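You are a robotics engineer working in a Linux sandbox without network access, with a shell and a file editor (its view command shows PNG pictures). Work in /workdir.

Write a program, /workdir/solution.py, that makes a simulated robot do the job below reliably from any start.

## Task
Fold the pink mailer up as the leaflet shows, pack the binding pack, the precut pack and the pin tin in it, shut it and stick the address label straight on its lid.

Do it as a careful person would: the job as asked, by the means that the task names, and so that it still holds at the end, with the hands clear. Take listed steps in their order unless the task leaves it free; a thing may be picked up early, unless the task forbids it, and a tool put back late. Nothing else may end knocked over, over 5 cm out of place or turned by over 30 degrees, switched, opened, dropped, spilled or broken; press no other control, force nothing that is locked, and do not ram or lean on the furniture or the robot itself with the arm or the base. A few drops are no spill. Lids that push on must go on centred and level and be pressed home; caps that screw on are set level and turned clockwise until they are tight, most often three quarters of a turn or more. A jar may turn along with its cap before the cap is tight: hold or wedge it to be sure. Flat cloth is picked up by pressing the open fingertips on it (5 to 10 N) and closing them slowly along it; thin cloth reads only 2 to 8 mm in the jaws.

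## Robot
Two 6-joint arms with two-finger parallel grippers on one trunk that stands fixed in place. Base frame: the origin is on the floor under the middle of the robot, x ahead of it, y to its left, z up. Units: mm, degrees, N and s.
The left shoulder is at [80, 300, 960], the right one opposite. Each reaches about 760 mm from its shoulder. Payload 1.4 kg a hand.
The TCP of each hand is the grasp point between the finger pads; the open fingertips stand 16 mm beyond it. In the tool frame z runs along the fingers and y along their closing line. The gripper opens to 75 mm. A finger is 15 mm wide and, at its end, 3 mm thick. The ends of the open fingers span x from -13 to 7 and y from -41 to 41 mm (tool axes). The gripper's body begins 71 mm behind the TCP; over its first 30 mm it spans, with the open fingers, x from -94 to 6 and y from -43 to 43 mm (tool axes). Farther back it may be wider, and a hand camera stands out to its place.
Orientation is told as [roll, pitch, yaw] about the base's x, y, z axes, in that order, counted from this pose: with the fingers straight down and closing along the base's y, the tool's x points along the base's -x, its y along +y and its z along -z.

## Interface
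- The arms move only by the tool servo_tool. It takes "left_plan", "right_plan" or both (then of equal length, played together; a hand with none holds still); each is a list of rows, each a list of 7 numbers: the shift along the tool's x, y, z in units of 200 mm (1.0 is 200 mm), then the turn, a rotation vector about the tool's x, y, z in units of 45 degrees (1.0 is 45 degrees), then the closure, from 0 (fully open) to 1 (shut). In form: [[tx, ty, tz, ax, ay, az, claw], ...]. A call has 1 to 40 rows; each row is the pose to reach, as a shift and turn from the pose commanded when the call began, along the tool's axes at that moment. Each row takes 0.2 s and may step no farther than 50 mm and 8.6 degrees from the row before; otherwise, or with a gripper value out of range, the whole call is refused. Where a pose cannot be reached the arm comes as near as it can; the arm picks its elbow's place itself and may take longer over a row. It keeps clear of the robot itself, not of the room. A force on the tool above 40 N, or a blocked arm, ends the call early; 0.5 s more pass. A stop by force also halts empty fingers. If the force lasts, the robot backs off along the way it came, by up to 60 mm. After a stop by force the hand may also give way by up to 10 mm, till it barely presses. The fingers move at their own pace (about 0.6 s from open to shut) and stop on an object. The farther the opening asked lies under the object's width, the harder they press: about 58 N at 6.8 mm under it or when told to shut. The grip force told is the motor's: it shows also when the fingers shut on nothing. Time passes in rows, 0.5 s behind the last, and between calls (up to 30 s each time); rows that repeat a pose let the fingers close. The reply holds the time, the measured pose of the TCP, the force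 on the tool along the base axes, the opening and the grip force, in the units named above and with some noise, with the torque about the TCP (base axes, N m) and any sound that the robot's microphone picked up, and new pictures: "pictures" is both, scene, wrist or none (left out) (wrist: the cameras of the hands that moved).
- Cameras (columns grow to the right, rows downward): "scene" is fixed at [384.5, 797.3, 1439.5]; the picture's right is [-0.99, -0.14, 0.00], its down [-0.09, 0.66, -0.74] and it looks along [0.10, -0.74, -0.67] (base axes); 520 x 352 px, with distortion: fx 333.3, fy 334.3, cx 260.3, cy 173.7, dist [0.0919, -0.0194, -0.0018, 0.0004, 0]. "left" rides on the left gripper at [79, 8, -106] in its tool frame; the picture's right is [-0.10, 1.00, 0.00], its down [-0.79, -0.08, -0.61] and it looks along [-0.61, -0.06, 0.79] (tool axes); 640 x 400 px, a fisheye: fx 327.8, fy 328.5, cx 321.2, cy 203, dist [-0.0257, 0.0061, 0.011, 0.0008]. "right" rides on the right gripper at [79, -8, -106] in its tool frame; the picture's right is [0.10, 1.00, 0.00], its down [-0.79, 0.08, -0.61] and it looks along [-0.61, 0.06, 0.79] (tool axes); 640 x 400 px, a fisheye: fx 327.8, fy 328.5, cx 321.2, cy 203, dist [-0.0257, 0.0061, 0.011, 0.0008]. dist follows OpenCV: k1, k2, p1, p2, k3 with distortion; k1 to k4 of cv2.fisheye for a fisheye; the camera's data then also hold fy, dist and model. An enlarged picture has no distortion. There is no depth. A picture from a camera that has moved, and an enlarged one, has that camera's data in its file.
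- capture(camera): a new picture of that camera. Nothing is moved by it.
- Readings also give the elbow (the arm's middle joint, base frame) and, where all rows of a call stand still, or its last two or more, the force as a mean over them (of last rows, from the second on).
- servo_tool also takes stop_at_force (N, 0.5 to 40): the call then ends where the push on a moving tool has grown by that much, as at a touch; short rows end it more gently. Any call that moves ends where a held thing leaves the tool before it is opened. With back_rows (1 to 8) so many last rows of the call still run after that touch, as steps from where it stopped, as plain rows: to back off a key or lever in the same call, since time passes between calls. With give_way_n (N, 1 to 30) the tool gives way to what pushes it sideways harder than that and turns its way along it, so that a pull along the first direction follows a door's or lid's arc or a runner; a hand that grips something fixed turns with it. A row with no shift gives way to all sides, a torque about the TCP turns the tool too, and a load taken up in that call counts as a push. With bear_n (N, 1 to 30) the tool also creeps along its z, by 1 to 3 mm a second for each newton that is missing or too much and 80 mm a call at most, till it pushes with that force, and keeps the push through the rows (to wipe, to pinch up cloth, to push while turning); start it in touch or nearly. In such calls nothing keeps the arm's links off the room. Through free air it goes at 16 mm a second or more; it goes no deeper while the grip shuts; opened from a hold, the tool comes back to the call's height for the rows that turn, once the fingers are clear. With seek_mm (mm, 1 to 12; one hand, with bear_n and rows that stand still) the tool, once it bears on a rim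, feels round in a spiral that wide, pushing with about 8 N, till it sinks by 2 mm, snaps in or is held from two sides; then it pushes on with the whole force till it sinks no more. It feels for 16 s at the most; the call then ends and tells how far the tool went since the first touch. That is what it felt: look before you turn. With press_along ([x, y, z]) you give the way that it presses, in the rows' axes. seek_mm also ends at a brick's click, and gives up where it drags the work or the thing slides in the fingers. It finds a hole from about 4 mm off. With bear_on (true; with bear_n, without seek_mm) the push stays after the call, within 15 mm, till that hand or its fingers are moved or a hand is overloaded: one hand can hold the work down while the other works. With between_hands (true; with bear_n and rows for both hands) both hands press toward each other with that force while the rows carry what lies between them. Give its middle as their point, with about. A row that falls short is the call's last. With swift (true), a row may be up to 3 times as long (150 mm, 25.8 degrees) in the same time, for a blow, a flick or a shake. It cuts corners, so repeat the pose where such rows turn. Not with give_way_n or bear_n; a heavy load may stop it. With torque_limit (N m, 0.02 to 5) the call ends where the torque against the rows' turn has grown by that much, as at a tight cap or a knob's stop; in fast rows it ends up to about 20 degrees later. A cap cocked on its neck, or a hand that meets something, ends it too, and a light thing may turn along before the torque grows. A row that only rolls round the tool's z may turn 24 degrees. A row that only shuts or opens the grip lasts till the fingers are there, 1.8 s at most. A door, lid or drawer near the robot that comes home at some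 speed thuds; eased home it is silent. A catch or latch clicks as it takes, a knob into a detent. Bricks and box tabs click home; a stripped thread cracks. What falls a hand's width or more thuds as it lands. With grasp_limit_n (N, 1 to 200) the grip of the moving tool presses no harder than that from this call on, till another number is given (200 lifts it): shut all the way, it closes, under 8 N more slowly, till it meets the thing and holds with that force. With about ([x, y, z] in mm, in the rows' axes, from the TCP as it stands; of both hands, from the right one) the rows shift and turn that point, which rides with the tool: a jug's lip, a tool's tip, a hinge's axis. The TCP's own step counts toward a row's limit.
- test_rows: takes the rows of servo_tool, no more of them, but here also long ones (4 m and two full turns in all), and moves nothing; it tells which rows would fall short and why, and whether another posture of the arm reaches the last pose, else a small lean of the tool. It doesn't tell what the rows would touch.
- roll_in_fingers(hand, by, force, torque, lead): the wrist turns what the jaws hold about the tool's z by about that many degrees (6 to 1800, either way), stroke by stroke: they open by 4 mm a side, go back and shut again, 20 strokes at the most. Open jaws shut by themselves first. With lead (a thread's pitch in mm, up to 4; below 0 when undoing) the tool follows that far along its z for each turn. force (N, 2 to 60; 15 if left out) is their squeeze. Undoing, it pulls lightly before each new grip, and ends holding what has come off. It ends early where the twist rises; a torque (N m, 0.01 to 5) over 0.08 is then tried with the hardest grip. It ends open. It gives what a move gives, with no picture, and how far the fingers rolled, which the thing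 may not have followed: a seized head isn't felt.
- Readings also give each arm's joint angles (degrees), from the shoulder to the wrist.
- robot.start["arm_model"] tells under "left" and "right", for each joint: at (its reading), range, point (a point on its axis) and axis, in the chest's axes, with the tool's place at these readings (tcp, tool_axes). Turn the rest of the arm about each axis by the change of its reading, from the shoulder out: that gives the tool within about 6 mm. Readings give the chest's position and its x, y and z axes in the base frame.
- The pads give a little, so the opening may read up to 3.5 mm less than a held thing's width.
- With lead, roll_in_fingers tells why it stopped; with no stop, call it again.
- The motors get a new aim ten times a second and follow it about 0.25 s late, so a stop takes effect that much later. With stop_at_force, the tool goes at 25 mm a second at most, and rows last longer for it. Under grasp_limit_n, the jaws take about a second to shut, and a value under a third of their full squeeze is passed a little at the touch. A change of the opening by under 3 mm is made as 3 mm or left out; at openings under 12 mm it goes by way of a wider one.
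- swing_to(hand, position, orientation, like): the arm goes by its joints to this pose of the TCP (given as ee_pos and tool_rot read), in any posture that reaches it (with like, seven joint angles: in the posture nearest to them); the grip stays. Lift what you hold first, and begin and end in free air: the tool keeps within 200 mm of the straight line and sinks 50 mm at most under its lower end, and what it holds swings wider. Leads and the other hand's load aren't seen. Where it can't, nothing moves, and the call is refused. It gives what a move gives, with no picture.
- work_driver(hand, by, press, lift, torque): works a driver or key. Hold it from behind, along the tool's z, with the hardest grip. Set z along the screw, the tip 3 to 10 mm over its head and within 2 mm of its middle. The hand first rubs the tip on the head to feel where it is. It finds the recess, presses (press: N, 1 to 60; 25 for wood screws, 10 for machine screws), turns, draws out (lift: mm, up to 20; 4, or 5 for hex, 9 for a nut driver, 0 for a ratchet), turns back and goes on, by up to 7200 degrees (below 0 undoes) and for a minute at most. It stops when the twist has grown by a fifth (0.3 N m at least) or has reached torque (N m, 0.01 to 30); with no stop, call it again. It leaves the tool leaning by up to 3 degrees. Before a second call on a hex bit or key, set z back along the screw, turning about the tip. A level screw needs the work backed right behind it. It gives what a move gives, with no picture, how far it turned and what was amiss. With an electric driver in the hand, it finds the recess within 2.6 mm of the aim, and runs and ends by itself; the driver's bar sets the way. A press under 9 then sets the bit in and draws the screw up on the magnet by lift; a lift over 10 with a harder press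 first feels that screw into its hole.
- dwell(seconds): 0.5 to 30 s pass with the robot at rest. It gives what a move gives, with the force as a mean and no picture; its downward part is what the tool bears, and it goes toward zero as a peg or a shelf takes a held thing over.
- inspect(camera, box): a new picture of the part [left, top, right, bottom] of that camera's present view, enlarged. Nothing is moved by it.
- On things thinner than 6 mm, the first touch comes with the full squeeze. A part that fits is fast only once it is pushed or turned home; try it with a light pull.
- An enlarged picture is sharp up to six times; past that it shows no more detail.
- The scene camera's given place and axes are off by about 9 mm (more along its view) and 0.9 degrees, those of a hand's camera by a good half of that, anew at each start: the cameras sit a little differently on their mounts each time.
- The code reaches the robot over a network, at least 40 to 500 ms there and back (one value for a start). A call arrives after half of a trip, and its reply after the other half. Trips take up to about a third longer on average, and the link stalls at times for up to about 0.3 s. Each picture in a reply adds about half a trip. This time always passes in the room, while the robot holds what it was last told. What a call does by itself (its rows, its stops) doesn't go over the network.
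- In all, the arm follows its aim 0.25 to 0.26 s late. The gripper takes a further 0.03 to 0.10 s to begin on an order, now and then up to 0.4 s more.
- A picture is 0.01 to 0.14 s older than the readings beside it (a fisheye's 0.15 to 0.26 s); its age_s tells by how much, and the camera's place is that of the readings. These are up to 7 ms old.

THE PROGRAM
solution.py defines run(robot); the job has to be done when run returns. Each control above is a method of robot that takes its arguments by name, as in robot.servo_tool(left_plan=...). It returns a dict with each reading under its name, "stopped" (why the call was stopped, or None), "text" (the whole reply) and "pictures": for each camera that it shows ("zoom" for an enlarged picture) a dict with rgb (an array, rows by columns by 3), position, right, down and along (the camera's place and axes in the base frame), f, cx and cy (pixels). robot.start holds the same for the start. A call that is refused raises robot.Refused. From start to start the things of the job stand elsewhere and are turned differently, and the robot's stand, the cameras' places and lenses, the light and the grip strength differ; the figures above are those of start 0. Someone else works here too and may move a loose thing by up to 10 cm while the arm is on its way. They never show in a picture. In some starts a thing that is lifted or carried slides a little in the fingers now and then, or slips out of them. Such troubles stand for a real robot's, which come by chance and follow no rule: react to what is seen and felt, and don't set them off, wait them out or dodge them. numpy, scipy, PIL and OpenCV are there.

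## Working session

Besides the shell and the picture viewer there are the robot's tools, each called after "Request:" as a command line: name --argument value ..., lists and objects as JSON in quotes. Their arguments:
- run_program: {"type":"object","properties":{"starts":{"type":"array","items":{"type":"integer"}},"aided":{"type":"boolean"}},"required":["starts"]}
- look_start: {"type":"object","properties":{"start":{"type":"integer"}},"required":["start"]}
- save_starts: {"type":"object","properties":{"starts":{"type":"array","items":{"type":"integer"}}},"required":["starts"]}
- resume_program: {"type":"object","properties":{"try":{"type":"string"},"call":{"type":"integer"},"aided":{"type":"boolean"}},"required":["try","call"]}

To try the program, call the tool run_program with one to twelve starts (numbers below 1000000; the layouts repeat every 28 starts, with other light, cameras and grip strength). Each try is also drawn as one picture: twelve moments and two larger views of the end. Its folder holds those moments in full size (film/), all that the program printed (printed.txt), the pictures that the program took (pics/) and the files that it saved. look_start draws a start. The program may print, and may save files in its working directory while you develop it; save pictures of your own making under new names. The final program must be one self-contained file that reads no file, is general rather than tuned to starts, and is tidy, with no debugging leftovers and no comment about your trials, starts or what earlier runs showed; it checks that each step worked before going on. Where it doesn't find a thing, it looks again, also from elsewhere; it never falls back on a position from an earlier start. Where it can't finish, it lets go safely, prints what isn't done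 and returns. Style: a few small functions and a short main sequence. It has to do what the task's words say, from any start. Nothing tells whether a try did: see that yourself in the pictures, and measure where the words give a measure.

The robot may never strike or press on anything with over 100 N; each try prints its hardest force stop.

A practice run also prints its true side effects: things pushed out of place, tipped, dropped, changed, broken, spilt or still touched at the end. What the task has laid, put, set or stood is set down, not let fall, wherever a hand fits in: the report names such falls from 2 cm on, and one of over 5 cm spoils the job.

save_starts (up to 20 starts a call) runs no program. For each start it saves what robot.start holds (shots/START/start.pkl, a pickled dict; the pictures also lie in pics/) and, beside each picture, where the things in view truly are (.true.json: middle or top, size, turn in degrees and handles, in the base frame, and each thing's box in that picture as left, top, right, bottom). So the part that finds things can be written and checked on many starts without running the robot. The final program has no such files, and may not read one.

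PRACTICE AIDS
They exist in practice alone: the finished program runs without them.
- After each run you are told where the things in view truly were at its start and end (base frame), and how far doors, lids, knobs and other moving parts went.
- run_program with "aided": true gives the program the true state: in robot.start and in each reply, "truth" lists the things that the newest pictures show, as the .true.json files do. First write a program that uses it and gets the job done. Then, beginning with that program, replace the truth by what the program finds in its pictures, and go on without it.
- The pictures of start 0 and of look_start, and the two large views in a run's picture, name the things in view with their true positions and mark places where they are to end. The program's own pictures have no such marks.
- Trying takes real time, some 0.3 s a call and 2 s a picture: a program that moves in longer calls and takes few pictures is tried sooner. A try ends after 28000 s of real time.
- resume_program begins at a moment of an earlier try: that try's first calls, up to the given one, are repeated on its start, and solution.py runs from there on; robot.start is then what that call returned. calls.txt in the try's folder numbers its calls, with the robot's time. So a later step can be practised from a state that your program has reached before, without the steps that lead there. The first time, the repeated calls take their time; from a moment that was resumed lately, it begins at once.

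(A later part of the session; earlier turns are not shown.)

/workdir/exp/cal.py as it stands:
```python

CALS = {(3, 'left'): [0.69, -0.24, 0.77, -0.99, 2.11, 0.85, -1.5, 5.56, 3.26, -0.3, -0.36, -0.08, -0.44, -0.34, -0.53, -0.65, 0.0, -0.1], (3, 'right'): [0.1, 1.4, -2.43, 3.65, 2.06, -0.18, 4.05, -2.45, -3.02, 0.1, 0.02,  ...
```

```bash
cd /workdir && ls -la
```

```text
total 2632
drwxr-xr-x 11 agent agent    4096 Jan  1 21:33 .
drwxr-xr-x 22 root  root     4096 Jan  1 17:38 ..
drwxr-xr-x  2 agent agent    4096 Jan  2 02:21 __pycache__
-rw-r--r--  1 agent agent 1483719 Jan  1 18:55 calib1.pkl
-rw-r--r--  1 agent agent 1086416 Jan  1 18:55 calib2.pkl
-rw-r--r--  1 agent agent     690 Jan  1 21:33 edges.pkl
drwxr-xr-x  2 agent agent    4096 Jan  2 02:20 exp
drwxr-xr-x  2 agent agent    4096 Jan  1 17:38 pics
drwxr-xr-x 58 agent agent    4096 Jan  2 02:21 runs
drwxr-xr-x 30 agent agent    4096 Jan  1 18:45 shots
-rw-r--r--  1 agent agent   51062 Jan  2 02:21 solution.py
-rw-r--r--  1 agent agent    1059 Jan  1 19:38 spheres.pkl
drwxr-xr-x  2 agent agent    4096 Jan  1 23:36 src
drwxr-xr-x  3 agent agent    4096 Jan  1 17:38 start0
drwxr-xr-x  2 agent agent    4096 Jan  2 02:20 tools
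drwxr-xr-x  2 agent agent    4096 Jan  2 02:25 view
```

```bash
cd /workdir && wc -l src/*.py exp/*.py tools/* && cat src/kin.py src/cam.py src/blank.py
```

```text
    38 src/blank.py
    53 src/cam.py
    95 src/dev2.py
   115 src/dev3.py
   113 src/dev4.py
    58 src/dev_geo.py
    94 src/dev_motion.py
    85 src/kin.py
     2 exp/cal.py
    20 exp/e1.py
    38 exp/e10.py
    30 exp/e11.py
    23 exp/e12.py
    25 exp/e13.py
    21 exp/e14.py
     9 exp/e15.py
     7 exp/e16.py
    11 exp/e17.py
    12 exp/e18.py
    21 exp/e19.py
    29 exp/e2.py
    15 exp/e20.py
    10 exp/e21.py
    10 exp/e22.py
     7 exp/e23.py
    18 exp/e24.py
     8 exp/e25.py
     8 exp/e26.py
     9 exp/e27.py
    44 exp/e28.py
    17 exp/e29.py
    22 exp/e3.py
     3 exp/e30.py
    11 exp/e31.py
     4 exp/e32.py
    27 exp/e4.py
    27 exp/e5.py
    30 exp/e6.py
    28 exp/e7.py
    28 exp/e8.py
    26 exp/e9.py
   164 exp/steps.py
   106 exp/steps2.py
    49 exp/steps3.py
    42 exp/steps4.py
    63 exp/steps_old.py
    13 tools/calib1.py
    38 tools/calib2.py
    24 tools/calib3.py
    11 tools/common.py
    13 tools/design.py
    12 tools/dry.py
    20 tools/edges.py
    50 tools/fit0.py
    23 tools/lp.py
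     3 tools/mk.sh
    19 tools/mkcal.py
    15 tools/montage.py
     3 tools/o.sh
    17 tools/plot.py
    21 tools/prof.py
    28 tools/selfcol.py
    37 tools/selfcol2.py
    26 tools/side.py
    19 tools/stiff.py
    16 tools/tops.py
    15 tools/trace.py
     7 tools/truths.py
    29 tools/tune.py
     4 tools/x.sh
  2138 total
import numpy as np
import cv2
from scipy.spatial.transform import Rotation

DOWN = np.diag([-1.0, 1.0, -1.0])
SIDE = {'left': 1.0, 'right': -1.0}
Q_LOW = np.array([-148.0, -88, 2, -88, 2, -118])
Q_HIGH = np.array([173.0, 118, 175, 88, 178, 118])


def vec(*a):
    return np.array(a, float)


def unit(v):
    return np.asarray(v, float) / np.linalg.norm(v)


def rot(axis, deg):
    return Rotation.from_rotvec(unit(axis) * np.radians(deg)).as_matrix()


def pose(p=(0, 0, 0), R=np.eye(3)):
    T = np.eye(4)
    T[:3, :3], T[:3, 3] = R, p
    return T


def inv(T):
    return pose(-T[:3, :3].T @ T[:3, 3], T[:3, :3].T)


def apply(T, p):
    return np.asarray(p, float) @ T[:3, :3].T + T[:3, 3]


def rpy_to_R(rpy):
    return Rotation.from_euler('xyz', rpy, degrees=True).as_matrix() @ DOWN


def R_to_rpy(R):
    return Rotation.from_matrix(R @ DOWN).as_euler('xyz', degrees=True)


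def rotvec(R):
    return np.degrees(Rotation.from_matrix(R).as_rotvec())


def joint_frames(hand, q):
    """Points on and directions of the six joint axes, and the tool's pose, at joint angles q."""
    s = SIDE[hand]
    pts = [(60, 300 * s, 919), (80, 300 * s, 960), (80, 300 * s, 1224), (20, 300 * s, 1469), (20, 300 * s, 1543), (20, 300 * s, 1543)]
    axes = [(0, 0, -s), (0, 1, 0), (0, 1, 0), (0, 1, 0), (-s, 0, 0), (0, 1 if s > 0 else 1, 0)]
    T, P, A = np.eye(4), [], []
    for p, a, d in zip(pts, axes, q):
        P.append(apply(T, p))
        A.append(T[:3, :3] @ a)
        R = rot(a, d)
        T = T @ pose(p - R @ p, R)
    tool = pose((64, 133.7 * s, 1543), np.array([[1, 0, 0], [0, 0, -s], [0, s, 0]]))
    return np.array(P), np.array(A), T @ tool


def ik(hand, T):
    """Joint angles for a tool pose, and the margin to the nearest limit (degrees; below 0: out of reach)."""
    s = SIDE[hand]
    R = T[:3, :3]
    w = apply(T, (-44, 0, -166.3)) - (60, 300 * s, 960)
    az = np.arctan2(w[1], w[0])
    out, across = vec(np.cos(az), np.sin(az), 0), vec(-np.sin(az), np.cos(az), 0)
    z = R[:, 2]
    pitch = np.arctan2(z @ out, z[2])
    q5 = np.degrees(np.arccos(np.clip(-s * (z @ across), -1, 1)))
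    r = np.hypot(w[0], w[1]) - 20 - 74 * np.sin(pitch)
    h = w[2] - 74 * np.cos(pitch)
    d, a, b, bend = np.hypot(r, h), 264.0, 252.2, np.arctan2(60, 245)
    c = (d * d - a * a - b * b) / (2 * a * b)
    e = np.arccos(np.clip(c, -1, 1))
    q2 = np.arctan2(r, h) - np.arctan2(b * np.sin(e), a + b * np.cos(e))
    q4 = (np.degrees(pitch - q2 - e - bend) + 180) % 360 - 180
    x0 = np.cos(pitch) * out - np.sin(pitch) * vec(0, 0, 1)
    q6 = -s * np.degrees(np.arctan2(np.cross(x0, R[:, 0]) @ z, x0 @ R[:, 0]))
    q = vec(-s * np.degrees(az), np.degrees(q2), np.degrees(e + bend), q4, q5, q6)
    stretch = (a + b - 6 - d) / 2
    return q, min((q - Q_LOW).min(), (Q_HIGH - q).min(), stretch)


class View:
    """A picture with its lens; T is the camera's pose in the base frame."""

    def __init__(self, pic):
        self.rgb = pic['rgb']
        self.f = vec(pic['f'], pic.get('fy', pic['f']))
        self.c = vec(pic['cx'], pic['cy'])
        self.model = pic.get('model')
        self.dist = np.asarray(pic.get('dist', np.zeros(5)), float)
        u, _, vt = np.linalg.svd(np.column_stack([pic['right'], pic['down'], pic['along']]))
        self.T = pose(pic['position'], u @ vt)

    def pixels(self, p):
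        """Pixels of points given in the camera's frame."""
        p = np.asarray(p, float)
        k = self.dist
        if self.model == 'fisheye':
            r = np.maximum(np.hypot(p[..., 0], p[..., 1]), 1e-9)
            t = np.arctan2(r, p[..., 2])
            t2 = np.minimum(t * t, 1.8)
            xy = p[..., :2] * (t * (1 + t2 * (k[0] + t2 * (k[1] + t2 * (k[2] + t2 * k[3])))) / r)[..., None]
        else:
            x, y = p[..., 0] / np.maximum(p[..., 2], 1), p[..., 1] / np.maximum(p[..., 2], 1)
            r2 = np.minimum(x * x + y * y, 2)
            g = 1 + r2 * (k[0] + r2 * (k[1] + r2 * k[4]))
            xy = np.stack([x * g + 2 * k[2] * x * y + k[3] * (r2 + 2 * x * x), y * g + k[2] * (r2 + 2 * y * y) + 2 * k[3] * x * y], -1)
        return xy * self.f + self.c

    def project(self, p):
        return self.pixels(apply(inv(self.T), p))

    def directions(self, uv):
        """Unit rays in the camera's frame."""
        want = (np.asarray(uv, float) - self.c) / self.f
        xy = want.copy()
        for _ in range(8):
            xy = xy + want - (self.pixels(self._ray(xy) * 1e3) - self.c) / self.f
        return self._ray(xy)

    def _ray(self, xy):
        r = np.maximum(np.linalg.norm(xy, axis=-1, keepdims=True), 1e-9)
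        t = r if self.model == 'fisheye' else np.arctan(r)
        return np.concatenate([xy / r * np.sin(t), np.cos(t)], -1)

    def on_plane(self, uv, z):
        d = self.directions(uv) @ self.T[:3, :3].T
        return self.T[:3, 3] + d * ((z - self.T[2, 3]) / d[..., 2])[..., None]

    def sample(self, image, uv):
        uv = np.asarray(uv, np.float32)
        return cv2.remap(image, uv[..., 0], uv[..., 1], cv2.INTER_LINEAR)


def mirrored(half):
    return half + [(-u, v) for u, v in half[::-1] if u]


def build_panels():
    """name -> (parent, point on the crease, way the panel lies from it, outline), all as the blank lies flat."""
    panels = {
        'base': (None, (0, 0), (0, 1), mirrored([(93.3, -58.5), (93.3, 58.5)])),
        'front': ('base', (0, -58.5), (0, -1), mirrored([(0, -109.3), (7, -112.5), (10.2, -119.7), (90.6, -119.7), (91, -58.5)])),
        'back': ('base', (0, 58.5), (0, 1), mirrored([(91, 58.5), (90.6, 119.7)])),
        'lid': ('back', (0, 120.5), (0, 1), mirrored([(86, 120.5), (85, 235.1)])),
        'tuck': ('lid', (0, 235.1), (0, 1), mirrored([(81, 235.1), (80.5, 273.6), (75.6, 283.6), (64.9, 291.2)])),
    }
    ear = [(91, 60.5), (139, 59.8), (144.8, 64.2), (144.7, 102.5), (120.3, 116.2), (91, 118.4)]
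    for hand, s in (('left', -1), ('right', 1)):
        for name, parent, u, outline in (
                ('outer', 'base', 93.3, [(93.3, -59.2), (155.4, -59.2), (155.4, 59.2), (93.3, 59.2)]),
                ('top', hand + ' outer', 155.4, [(155.4, -56.3), (160.1, -56.3), (160.1, 56.3), (155.4, 56.3)]),
                ('inner', hand + ' top', 160.1, [(160.1, -56.1), (220, -53.2), (220, 53.2), (160.1, 56.1)]),
                ('front ear', 'front', 91, [(u, -v) for u, v in ear]),
                ('back ear', 'back', 91, ear),
                ('wing', 'lid', 85, [(85, 121.5), (102.2, 127.3), (116.2, 138.5), (130.9, 157.3), (138.7, 172.6), (138.4, 211.2), (85, 230)])):
            panels[hand + ' ' + name] = (parent, (s * u, 0), (s, 0), [(s * u, v) for u, v in outline])
    return panels


PANELS = build_panels()


def panel_poses(angles):
    """Where each panel's flat points go (mailer frame) when the creases stand at these angles."""
    poses = {}
    for name, (parent, point, way, _) in PANELS.items():
        R, p = rot((way[1], -way[0], 0), angles.get(name, 0)), vec(*point, 1)
        poses[name] = poses.get(parent, np.eye(4)) @ pose(p - R @ p, R)
    return poses
```

```bash
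cd /workdir && cat src/dev_geo.py src/dev_motion.py src/dev2.py
```

```text
SPH_LINK = np.array([0]*9 + [0, 1, 1, 1, 1, 1, 3, 3, 3])
SPH = np.array([[0, 0, 8, 9], [-20, 0, -30, 18], [-10, 30, -70, 15], [-10, -30, -70, 15], [-85, 32, -68, 14], [-85, -32, -68, 14], [-44, 0, -110, 29], [82, 0, -120, 22], [35, 0, -112, 12],
                [-44, 0, -163, 33], [35, 0, 0, 28], [70, 0, 0, 32], [70, 0, -25, 32], [0, 14, -70, 36], [0, -14, -70, 36], [0, 0, -50, 30], [0, 0, -110, 30], [0, 0, -180, 32]], float)

def link_frames(h, T):
    P_, A_, _ = joint_frames(h, ik(h, T)[0]); A_[4] *= SIDE[h]
    e = unit(P_[4] - P_[3]); L4 = pose(P_[4], np.column_stack([A_[4], np.cross(e, A_[4]), e]))
    f = unit(P_[3] - P_[2]); L3 = pose(P_[3], np.column_stack([np.cross(A_[3], f), A_[3], f]))
    return np.array([T, L4, L4, L3])

def spheres(h, T):
    F = link_frames(h, T)[SPH_LINK]
    return np.einsum('kij,kj->ki', F[:, :3, :3], SPH[:, :3]) + F[:, :3, 3]

def arm_gap(TL, TR):
    a, b = spheres('left', TL), spheres('right', TR)
    return (np.linalg.norm(a[:, None] - b[None], axis=-1) - SPH[:, 3][:, None] - SPH[:, 3][None]).min()

def stand_gap(h, T):
    a = spheres(h, T)
    return (np.hypot(np.maximum(a[:, 0] - 160, 0), np.maximum(a[:, 2] - 875, 0)) - SPH[:, 3]).min()

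def hand_cloud(gap):
    """(points, is_finger_end) in the tool frame."""
    pts = []
    for z in np.arange(18, -59, -4.0):
        d = 18 - z
        lo = np.interp(d, [0, 6, 53, 66], [-5, -12, -55, -94]); th = np.interp(d, [0, 20, 44, 66], [3, 6.5, 14, 22])
        for x in np.linspace(lo, 7, max(3, int((7 - lo) / 7))):
            for s in (1, -1):
                pts += [(x, s * gap / 2, z), (x, s * min(gap / 2 + th, 46), z)]
    pts += [(x, y, z) for x in np.linspace(-96, 6, 12) for y in np.linspace(-43, 43, 9) for z in (-58, -82)]
    pts += [(-44 + 29 * np.cos(a), 29 * np.sin(a), z) for a in np.arange(0, 6.28, .5) for z in range(-90, -150, -15)]
    pts += [(79 + x, y, -115 + z) for x in (-18, 0, 18) for y in (-25, 0, 25) for z in (-20, 0, 18)] + [(x, y, -112) for x in (0, 20, 40, 60) for y in (-10, 10)]
    pts = np.array(pts, float)
    return pts, pts[:, 2] > -12

def poly_dist(p, poly):
    poly = np.array(poly, float); a, b = poly, np.roll(poly, -1, 0); e = b - a
    t = np.clip(((p[:, None, :2] - a) * e).sum(-1) / (e * e).sum(-1), 0, 1)
    d = np.linalg.norm(p[:, None, :2] - a - t[..., None] * e, axis=-1).min(1)
    cr = ((a[:, 1] > p[:, None, 1]) != (b[:, 1] > p[:, None, 1])) & (p[:, None, 0] < a[:, 0] + (p[:, None, 1] - a[:, 1]) * e[:, 0] / np.where(e[:, 1] == 0, 1e-9, e[:, 1]))
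    d[cr.sum(1) % 2 == 1] = 0
    return np.hypot(d, p[:, 2] - 1)

def card_gaps(h, T, gap, M, angles, within=15):
    """panel -> (gap of the finger ends, gap of the rest)"""
    pts, end = hand_cloud(gap); w = apply(T, pts); s = spheres(h, T)[9:]
    out = {}
    for n, Tp in panel_poses(angles).items():
        Ti = inv(M @ Tp)
        d = poly_dist(apply(Ti, w), PANELS[n][3]) - 1
        rest = min(d[~end].min(), (poly_dist(apply(Ti, s), PANELS[n][3]) - SPH[9:, 3]).min())
        if min(rest, d[end].min()) < within: out[n] = (int(d[end].min()), int(rest))
    out['table'] = (int(w[end, 2].min() - 740), int(min(w[~end, 2].min(), (s[:, 2] - SPH[9:, 3]).min()) - 740))
    if min(out['table']) >= within: del out['table']
    return out
import pickle, json

class Rig:
    def __init__(self, robot):
        self.robot = robot
        self.last = robot.start
        self.cmd = {h: self.read(h) for h in SIDE}
        self.claw = {h: float(np.clip(1 - robot.start[h + '_finger_gap'] / 75, 0, 1)) for h in SIDE}
        for h in SIDE:
            if self.claw[h] > 0.93: self.claw[h] = 1.0
            if self.claw[h] < 0.03: self.claw[h] = 0.0
        self.log = []
        self.n = 0

    def call(self, name, **kw):
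        self.n += 1
        r = getattr(self.robot, name)(**kw)
        if 'left_ee_pos' in r:
            self.last = r
        self.log.append((self.n, name, kw, r, {h: self.cmd[h].copy() for h in SIDE}))
        return r

    def save(self):
        pickle.dump(self.log, open('log.pkl', 'wb'))

    def read(self, h):
        return pose(self.last[h + '_ee_pos'], rpy_to_R(self.last[h + '_tool_rot']))

    def swing(self, h, T):
        self.cmd[h] = T.copy()
        return self.call('swing_to', hand=h, position=list(map(float, T[:3, 3])), orientation=list(map(float, R_to_rpy(T[:3, :3]))))

    def move(self, paths, step=30.0, turn=7.0, hold=0, claw=None, **kw):
        """paths: hand -> list of poses (equal length)."""
        claw = claw or {}
        self.claw.update(claw)
        hands = list(paths)
        prev = {h: self.cmd[h] for h in hands}
        seq = {h: [] for h in hands}
        for k in range(len(paths[hands[0]])):
            n = 1
            for h in hands:
                D = inv(prev[h]) @ paths[h][k]
                n = max(n, int(np.ceil(max(np.linalg.norm(D[:3, 3]) / step, np.linalg.norm(rotvec(D[:3, :3])) / turn))))
            for h in hands:
                D = inv(prev[h]) @ paths[h][k]
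                rv = np.radians(rotvec(D[:3, :3]))
                for i in range(1, n + 1):
                    seq[h].append(prev[h] @ pose(D[:3, 3] * i / n, Rotation.from_rotvec(rv * i / n).as_matrix()))
                prev[h] = paths[h][k]
        for h in hands:
            seq[h] += [seq[h][-1]] * hold
        for a in range(0, len(seq[hands[0]]), 40):
            plans = {}
            for h in hands:
                rows = []
                for T in seq[h][a:a + 40]:
                    D = inv(self.cmd[h]) @ T
                    rows.append([float(v) for v in (*D[:3, 3] / 200, *rotvec(D[:3, :3]) / 45, self.claw[h])])
                plans[h + '_plan'] = rows
                self.cmd[h] = seq[h][a:a + 40][-1]
            r = self.call('servo_tool', **plans, **kw)
            short = [k + ': ' + str(r[k]) for k in r if 'out of reach' in k or 'short' in k]
            if short:
                print('  short:', short)
            if r['stopped'] or short:
                print('  stopped:', r['stopped'])
                for h in hands:
                    self.cmd[h] = self.read(h)
                break
        return r

    def go(self, h, *Ts, claw=None, **kw):
        return self.move({h: list(Ts)}, claw=None if claw is None else {h: claw}, **kw)

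    def travel(self, h, *Ts, **kw):
        q0 = ik(h, self.cmd[h])[0]
        path = []
        for T in Ts:
            q1, m = ik(h, T)
            if m < 0: print('  UNREACHABLE', h, np.round(q1), m)
            n = max(1, int(np.ceil(np.abs(q1 - q0).max() / 3.5)))
            path += [joint_frames(h, q0 + (q1 - q0) * i / n)[2] for i in range(1, n)] + [T]
            q0 = q1
        return self.go(h, *path, step=45, turn=8.4, **kw)

    def show(self, h, tag=''):
        D = self.read(h)
        print(f'[{self.n}] {tag} {h} t={self.last["time_s"]} pos', np.round(D[:3, 3], 1), 'read-cmd', np.round(D[:3, 3] - self.cmd[h][:3, 3], 1),
              np.round(rotvec(D[:3, :3] @ self.cmd[h][:3, :3].T), 1), 'F', self.last[h + '_wrist_force'], 'gap', self.last[h + '_finger_gap'])


def P(x, y, z, roll=0, pitch=0, yaw=0):
    return pose((x, y, z), rpy_to_R([roll, pitch, yaw]))

exec(open('/workdir/exp/cal.py').read())
Q0 = vec(35, 35, 90, 45, 90, 0)
TIP = vec(1, 0, 18)
UP = vec(0, 0, 1)
np.set_printoptions(precision=1, suppress=True, linewidth=200)
LOGF = open('out.txt', 'w')
def say(*a):
    print(*a, file=LOGF, flush=True)

def axes(z, x=None, y=None):
    z = unit(z)
    if x is None:
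        x = np.cross(y, z)
    x = unit(x - (np.asarray(x, float) @ z) * z)
    return np.column_stack([x, np.cross(z, x), z])

def lean(az, tilt, roll=0):
    """Fingers lean by tilt towards azimuth az; roll 0: camera under/behind, 180: camera on top."""
    return rot(UP, az) @ rot((0, 1, 0), -tilt) @ rot(UP, roll) @ DOWN

def at(p, R, point=TIP):
    return pose(np.asarray(p, float) - R @ point, R)

class Rig2(Rig):
    def __init__(self, robot, start):
        Rig.__init__(self, robot)
        self.cal = {h: np.array(CALS[start, h]) for h in SIDE}
        self.parts = {}
        self.note(robot.start)
    def note(self, r):
        for t in r.get('truth') or []:
            self.parts[t['name'].replace('pink mailer ', '')] = t
    def call(self, name, **kw):
        r = Rig.call(self, name, **kw)
        self.note(r)
        odd = [k for k in r if not k.startswith(('left', 'right', 'chest')) and k not in ('stopped', 'text', 'time_s', 'truth', 'pictures', 'taken', 'arm_model') and 'stopped' not in k]
        if odd and name != 'inspect': say(f'  [{self.n}] ***', {k: r[k] for k in odd})
        return r
    def dq(self, h, q):
        x = self.cal[h]
        return x[:6] + x[12:18] * np.radians(q - Q0)
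    def rd(self, h, T):
        q, m = ik(h, T)
        if m < -6: say('  UNREACH', h, q, m); raise Abort()
        return joint_frames(h, q - self.dq(h, q - self.dq(h, q)))[2]
    def true(self, h, T=None):
        q = ik(h, self.read(h) if T is None else T)[0]
        return joint_frames(h, q + self.dq(h, q))[2]
    def tgo(self, h, *Ts, **kw):
        return self.go(h, *[self.rd(h, T) for T in Ts], **kw)
    def ttravel(self, h, *Ts, **kw):
        self.travel(h, *[self.rd(h, T) for T in Ts], **kw)
        return self.swing(h, self.cmd[h])
    def tip(self, h, point=TIP):
        return apply(self.true(h), point)
    def rep(self, h, tag='', point=TIP):
        say(f'[{self.n}] {tag} {h} tip', self.tip(h, point), 'aim', apply(self.true(h, self.cmd[h]), point), 'F', self.last[h + '_wrist_force'], 'gap', self.last[h + '_finger_gap'],
            [k + ':' + str(self.last[k]) for k in self.last if 'sound' in k or 'hear' in k])
    def angles(self, r, tag=''):
        T = r.get('truth') or []
        m = [(t['centre'], t['yaw'], t['tilt']) for t in T if t['name'] == 'pink mailer']
        say(f'[{self.n}] {tag}', m, {t['name'][12:]: t['now'] for t in T if 'now' in t and abs(t['now']) > 0})
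    def look(self, tag='', box=None, cam='scene'):
        r = self.call('inspect', camera=cam, box=box) if box else self.call('capture', camera=cam)
        self.angles(r, tag)
        return r
    def M(self):
        m = self.parts['pink mailer']
        return pose((m['centre'][0], m['centre'][1], 740), rot(UP, m['yaw']))

STIFF = vec(80, 80, 80, 15, 10, 10)

def load(h, T, force, point=TIP):
    """The pose to aim at so that the soft arm, with the tool at T, pushes with this force at this point of the tool."""
    q = ik(h, T)[0]
    P_, A_, _ = joint_frames(h, q)
    torque = (A_ * np.cross((apply(T, point) - P_) / 1000, force)).sum(1)
    return joint_frames(h, q + np.degrees(torque / STIFF))[2]

def low_point(R, gap):
    e = vec(1, gap / 2, 18)
    return e * (1, -1, 1) if (R @ e)[2] > (R @ (e * (1, -1, 1)))[2] else e

def resume(g, run, n):
    import glob
    L = pickle.load(open(glob.glob(f'/workdir/runs/{run:03d}_*')[0] + '/log.pkl', 'rb'))
    L = [e for e in L if e[0] <= n]
    for e in L:
        g.note(e[3])
        for h in SIDE:
            if h + '_plan' in e[2] and e[1] == 'servo_tool': g.claw[h] = e[2][h + '_plan'][-1][6]
    g.cmd = {h: L[-1][4][h].copy() for h in SIDE}
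    g.log = [(e[0], e[1], e[2], {k: v for k, v in e[3].items() if k != 'pictures'}, e[4]) for e in L]
    g.n = n
```

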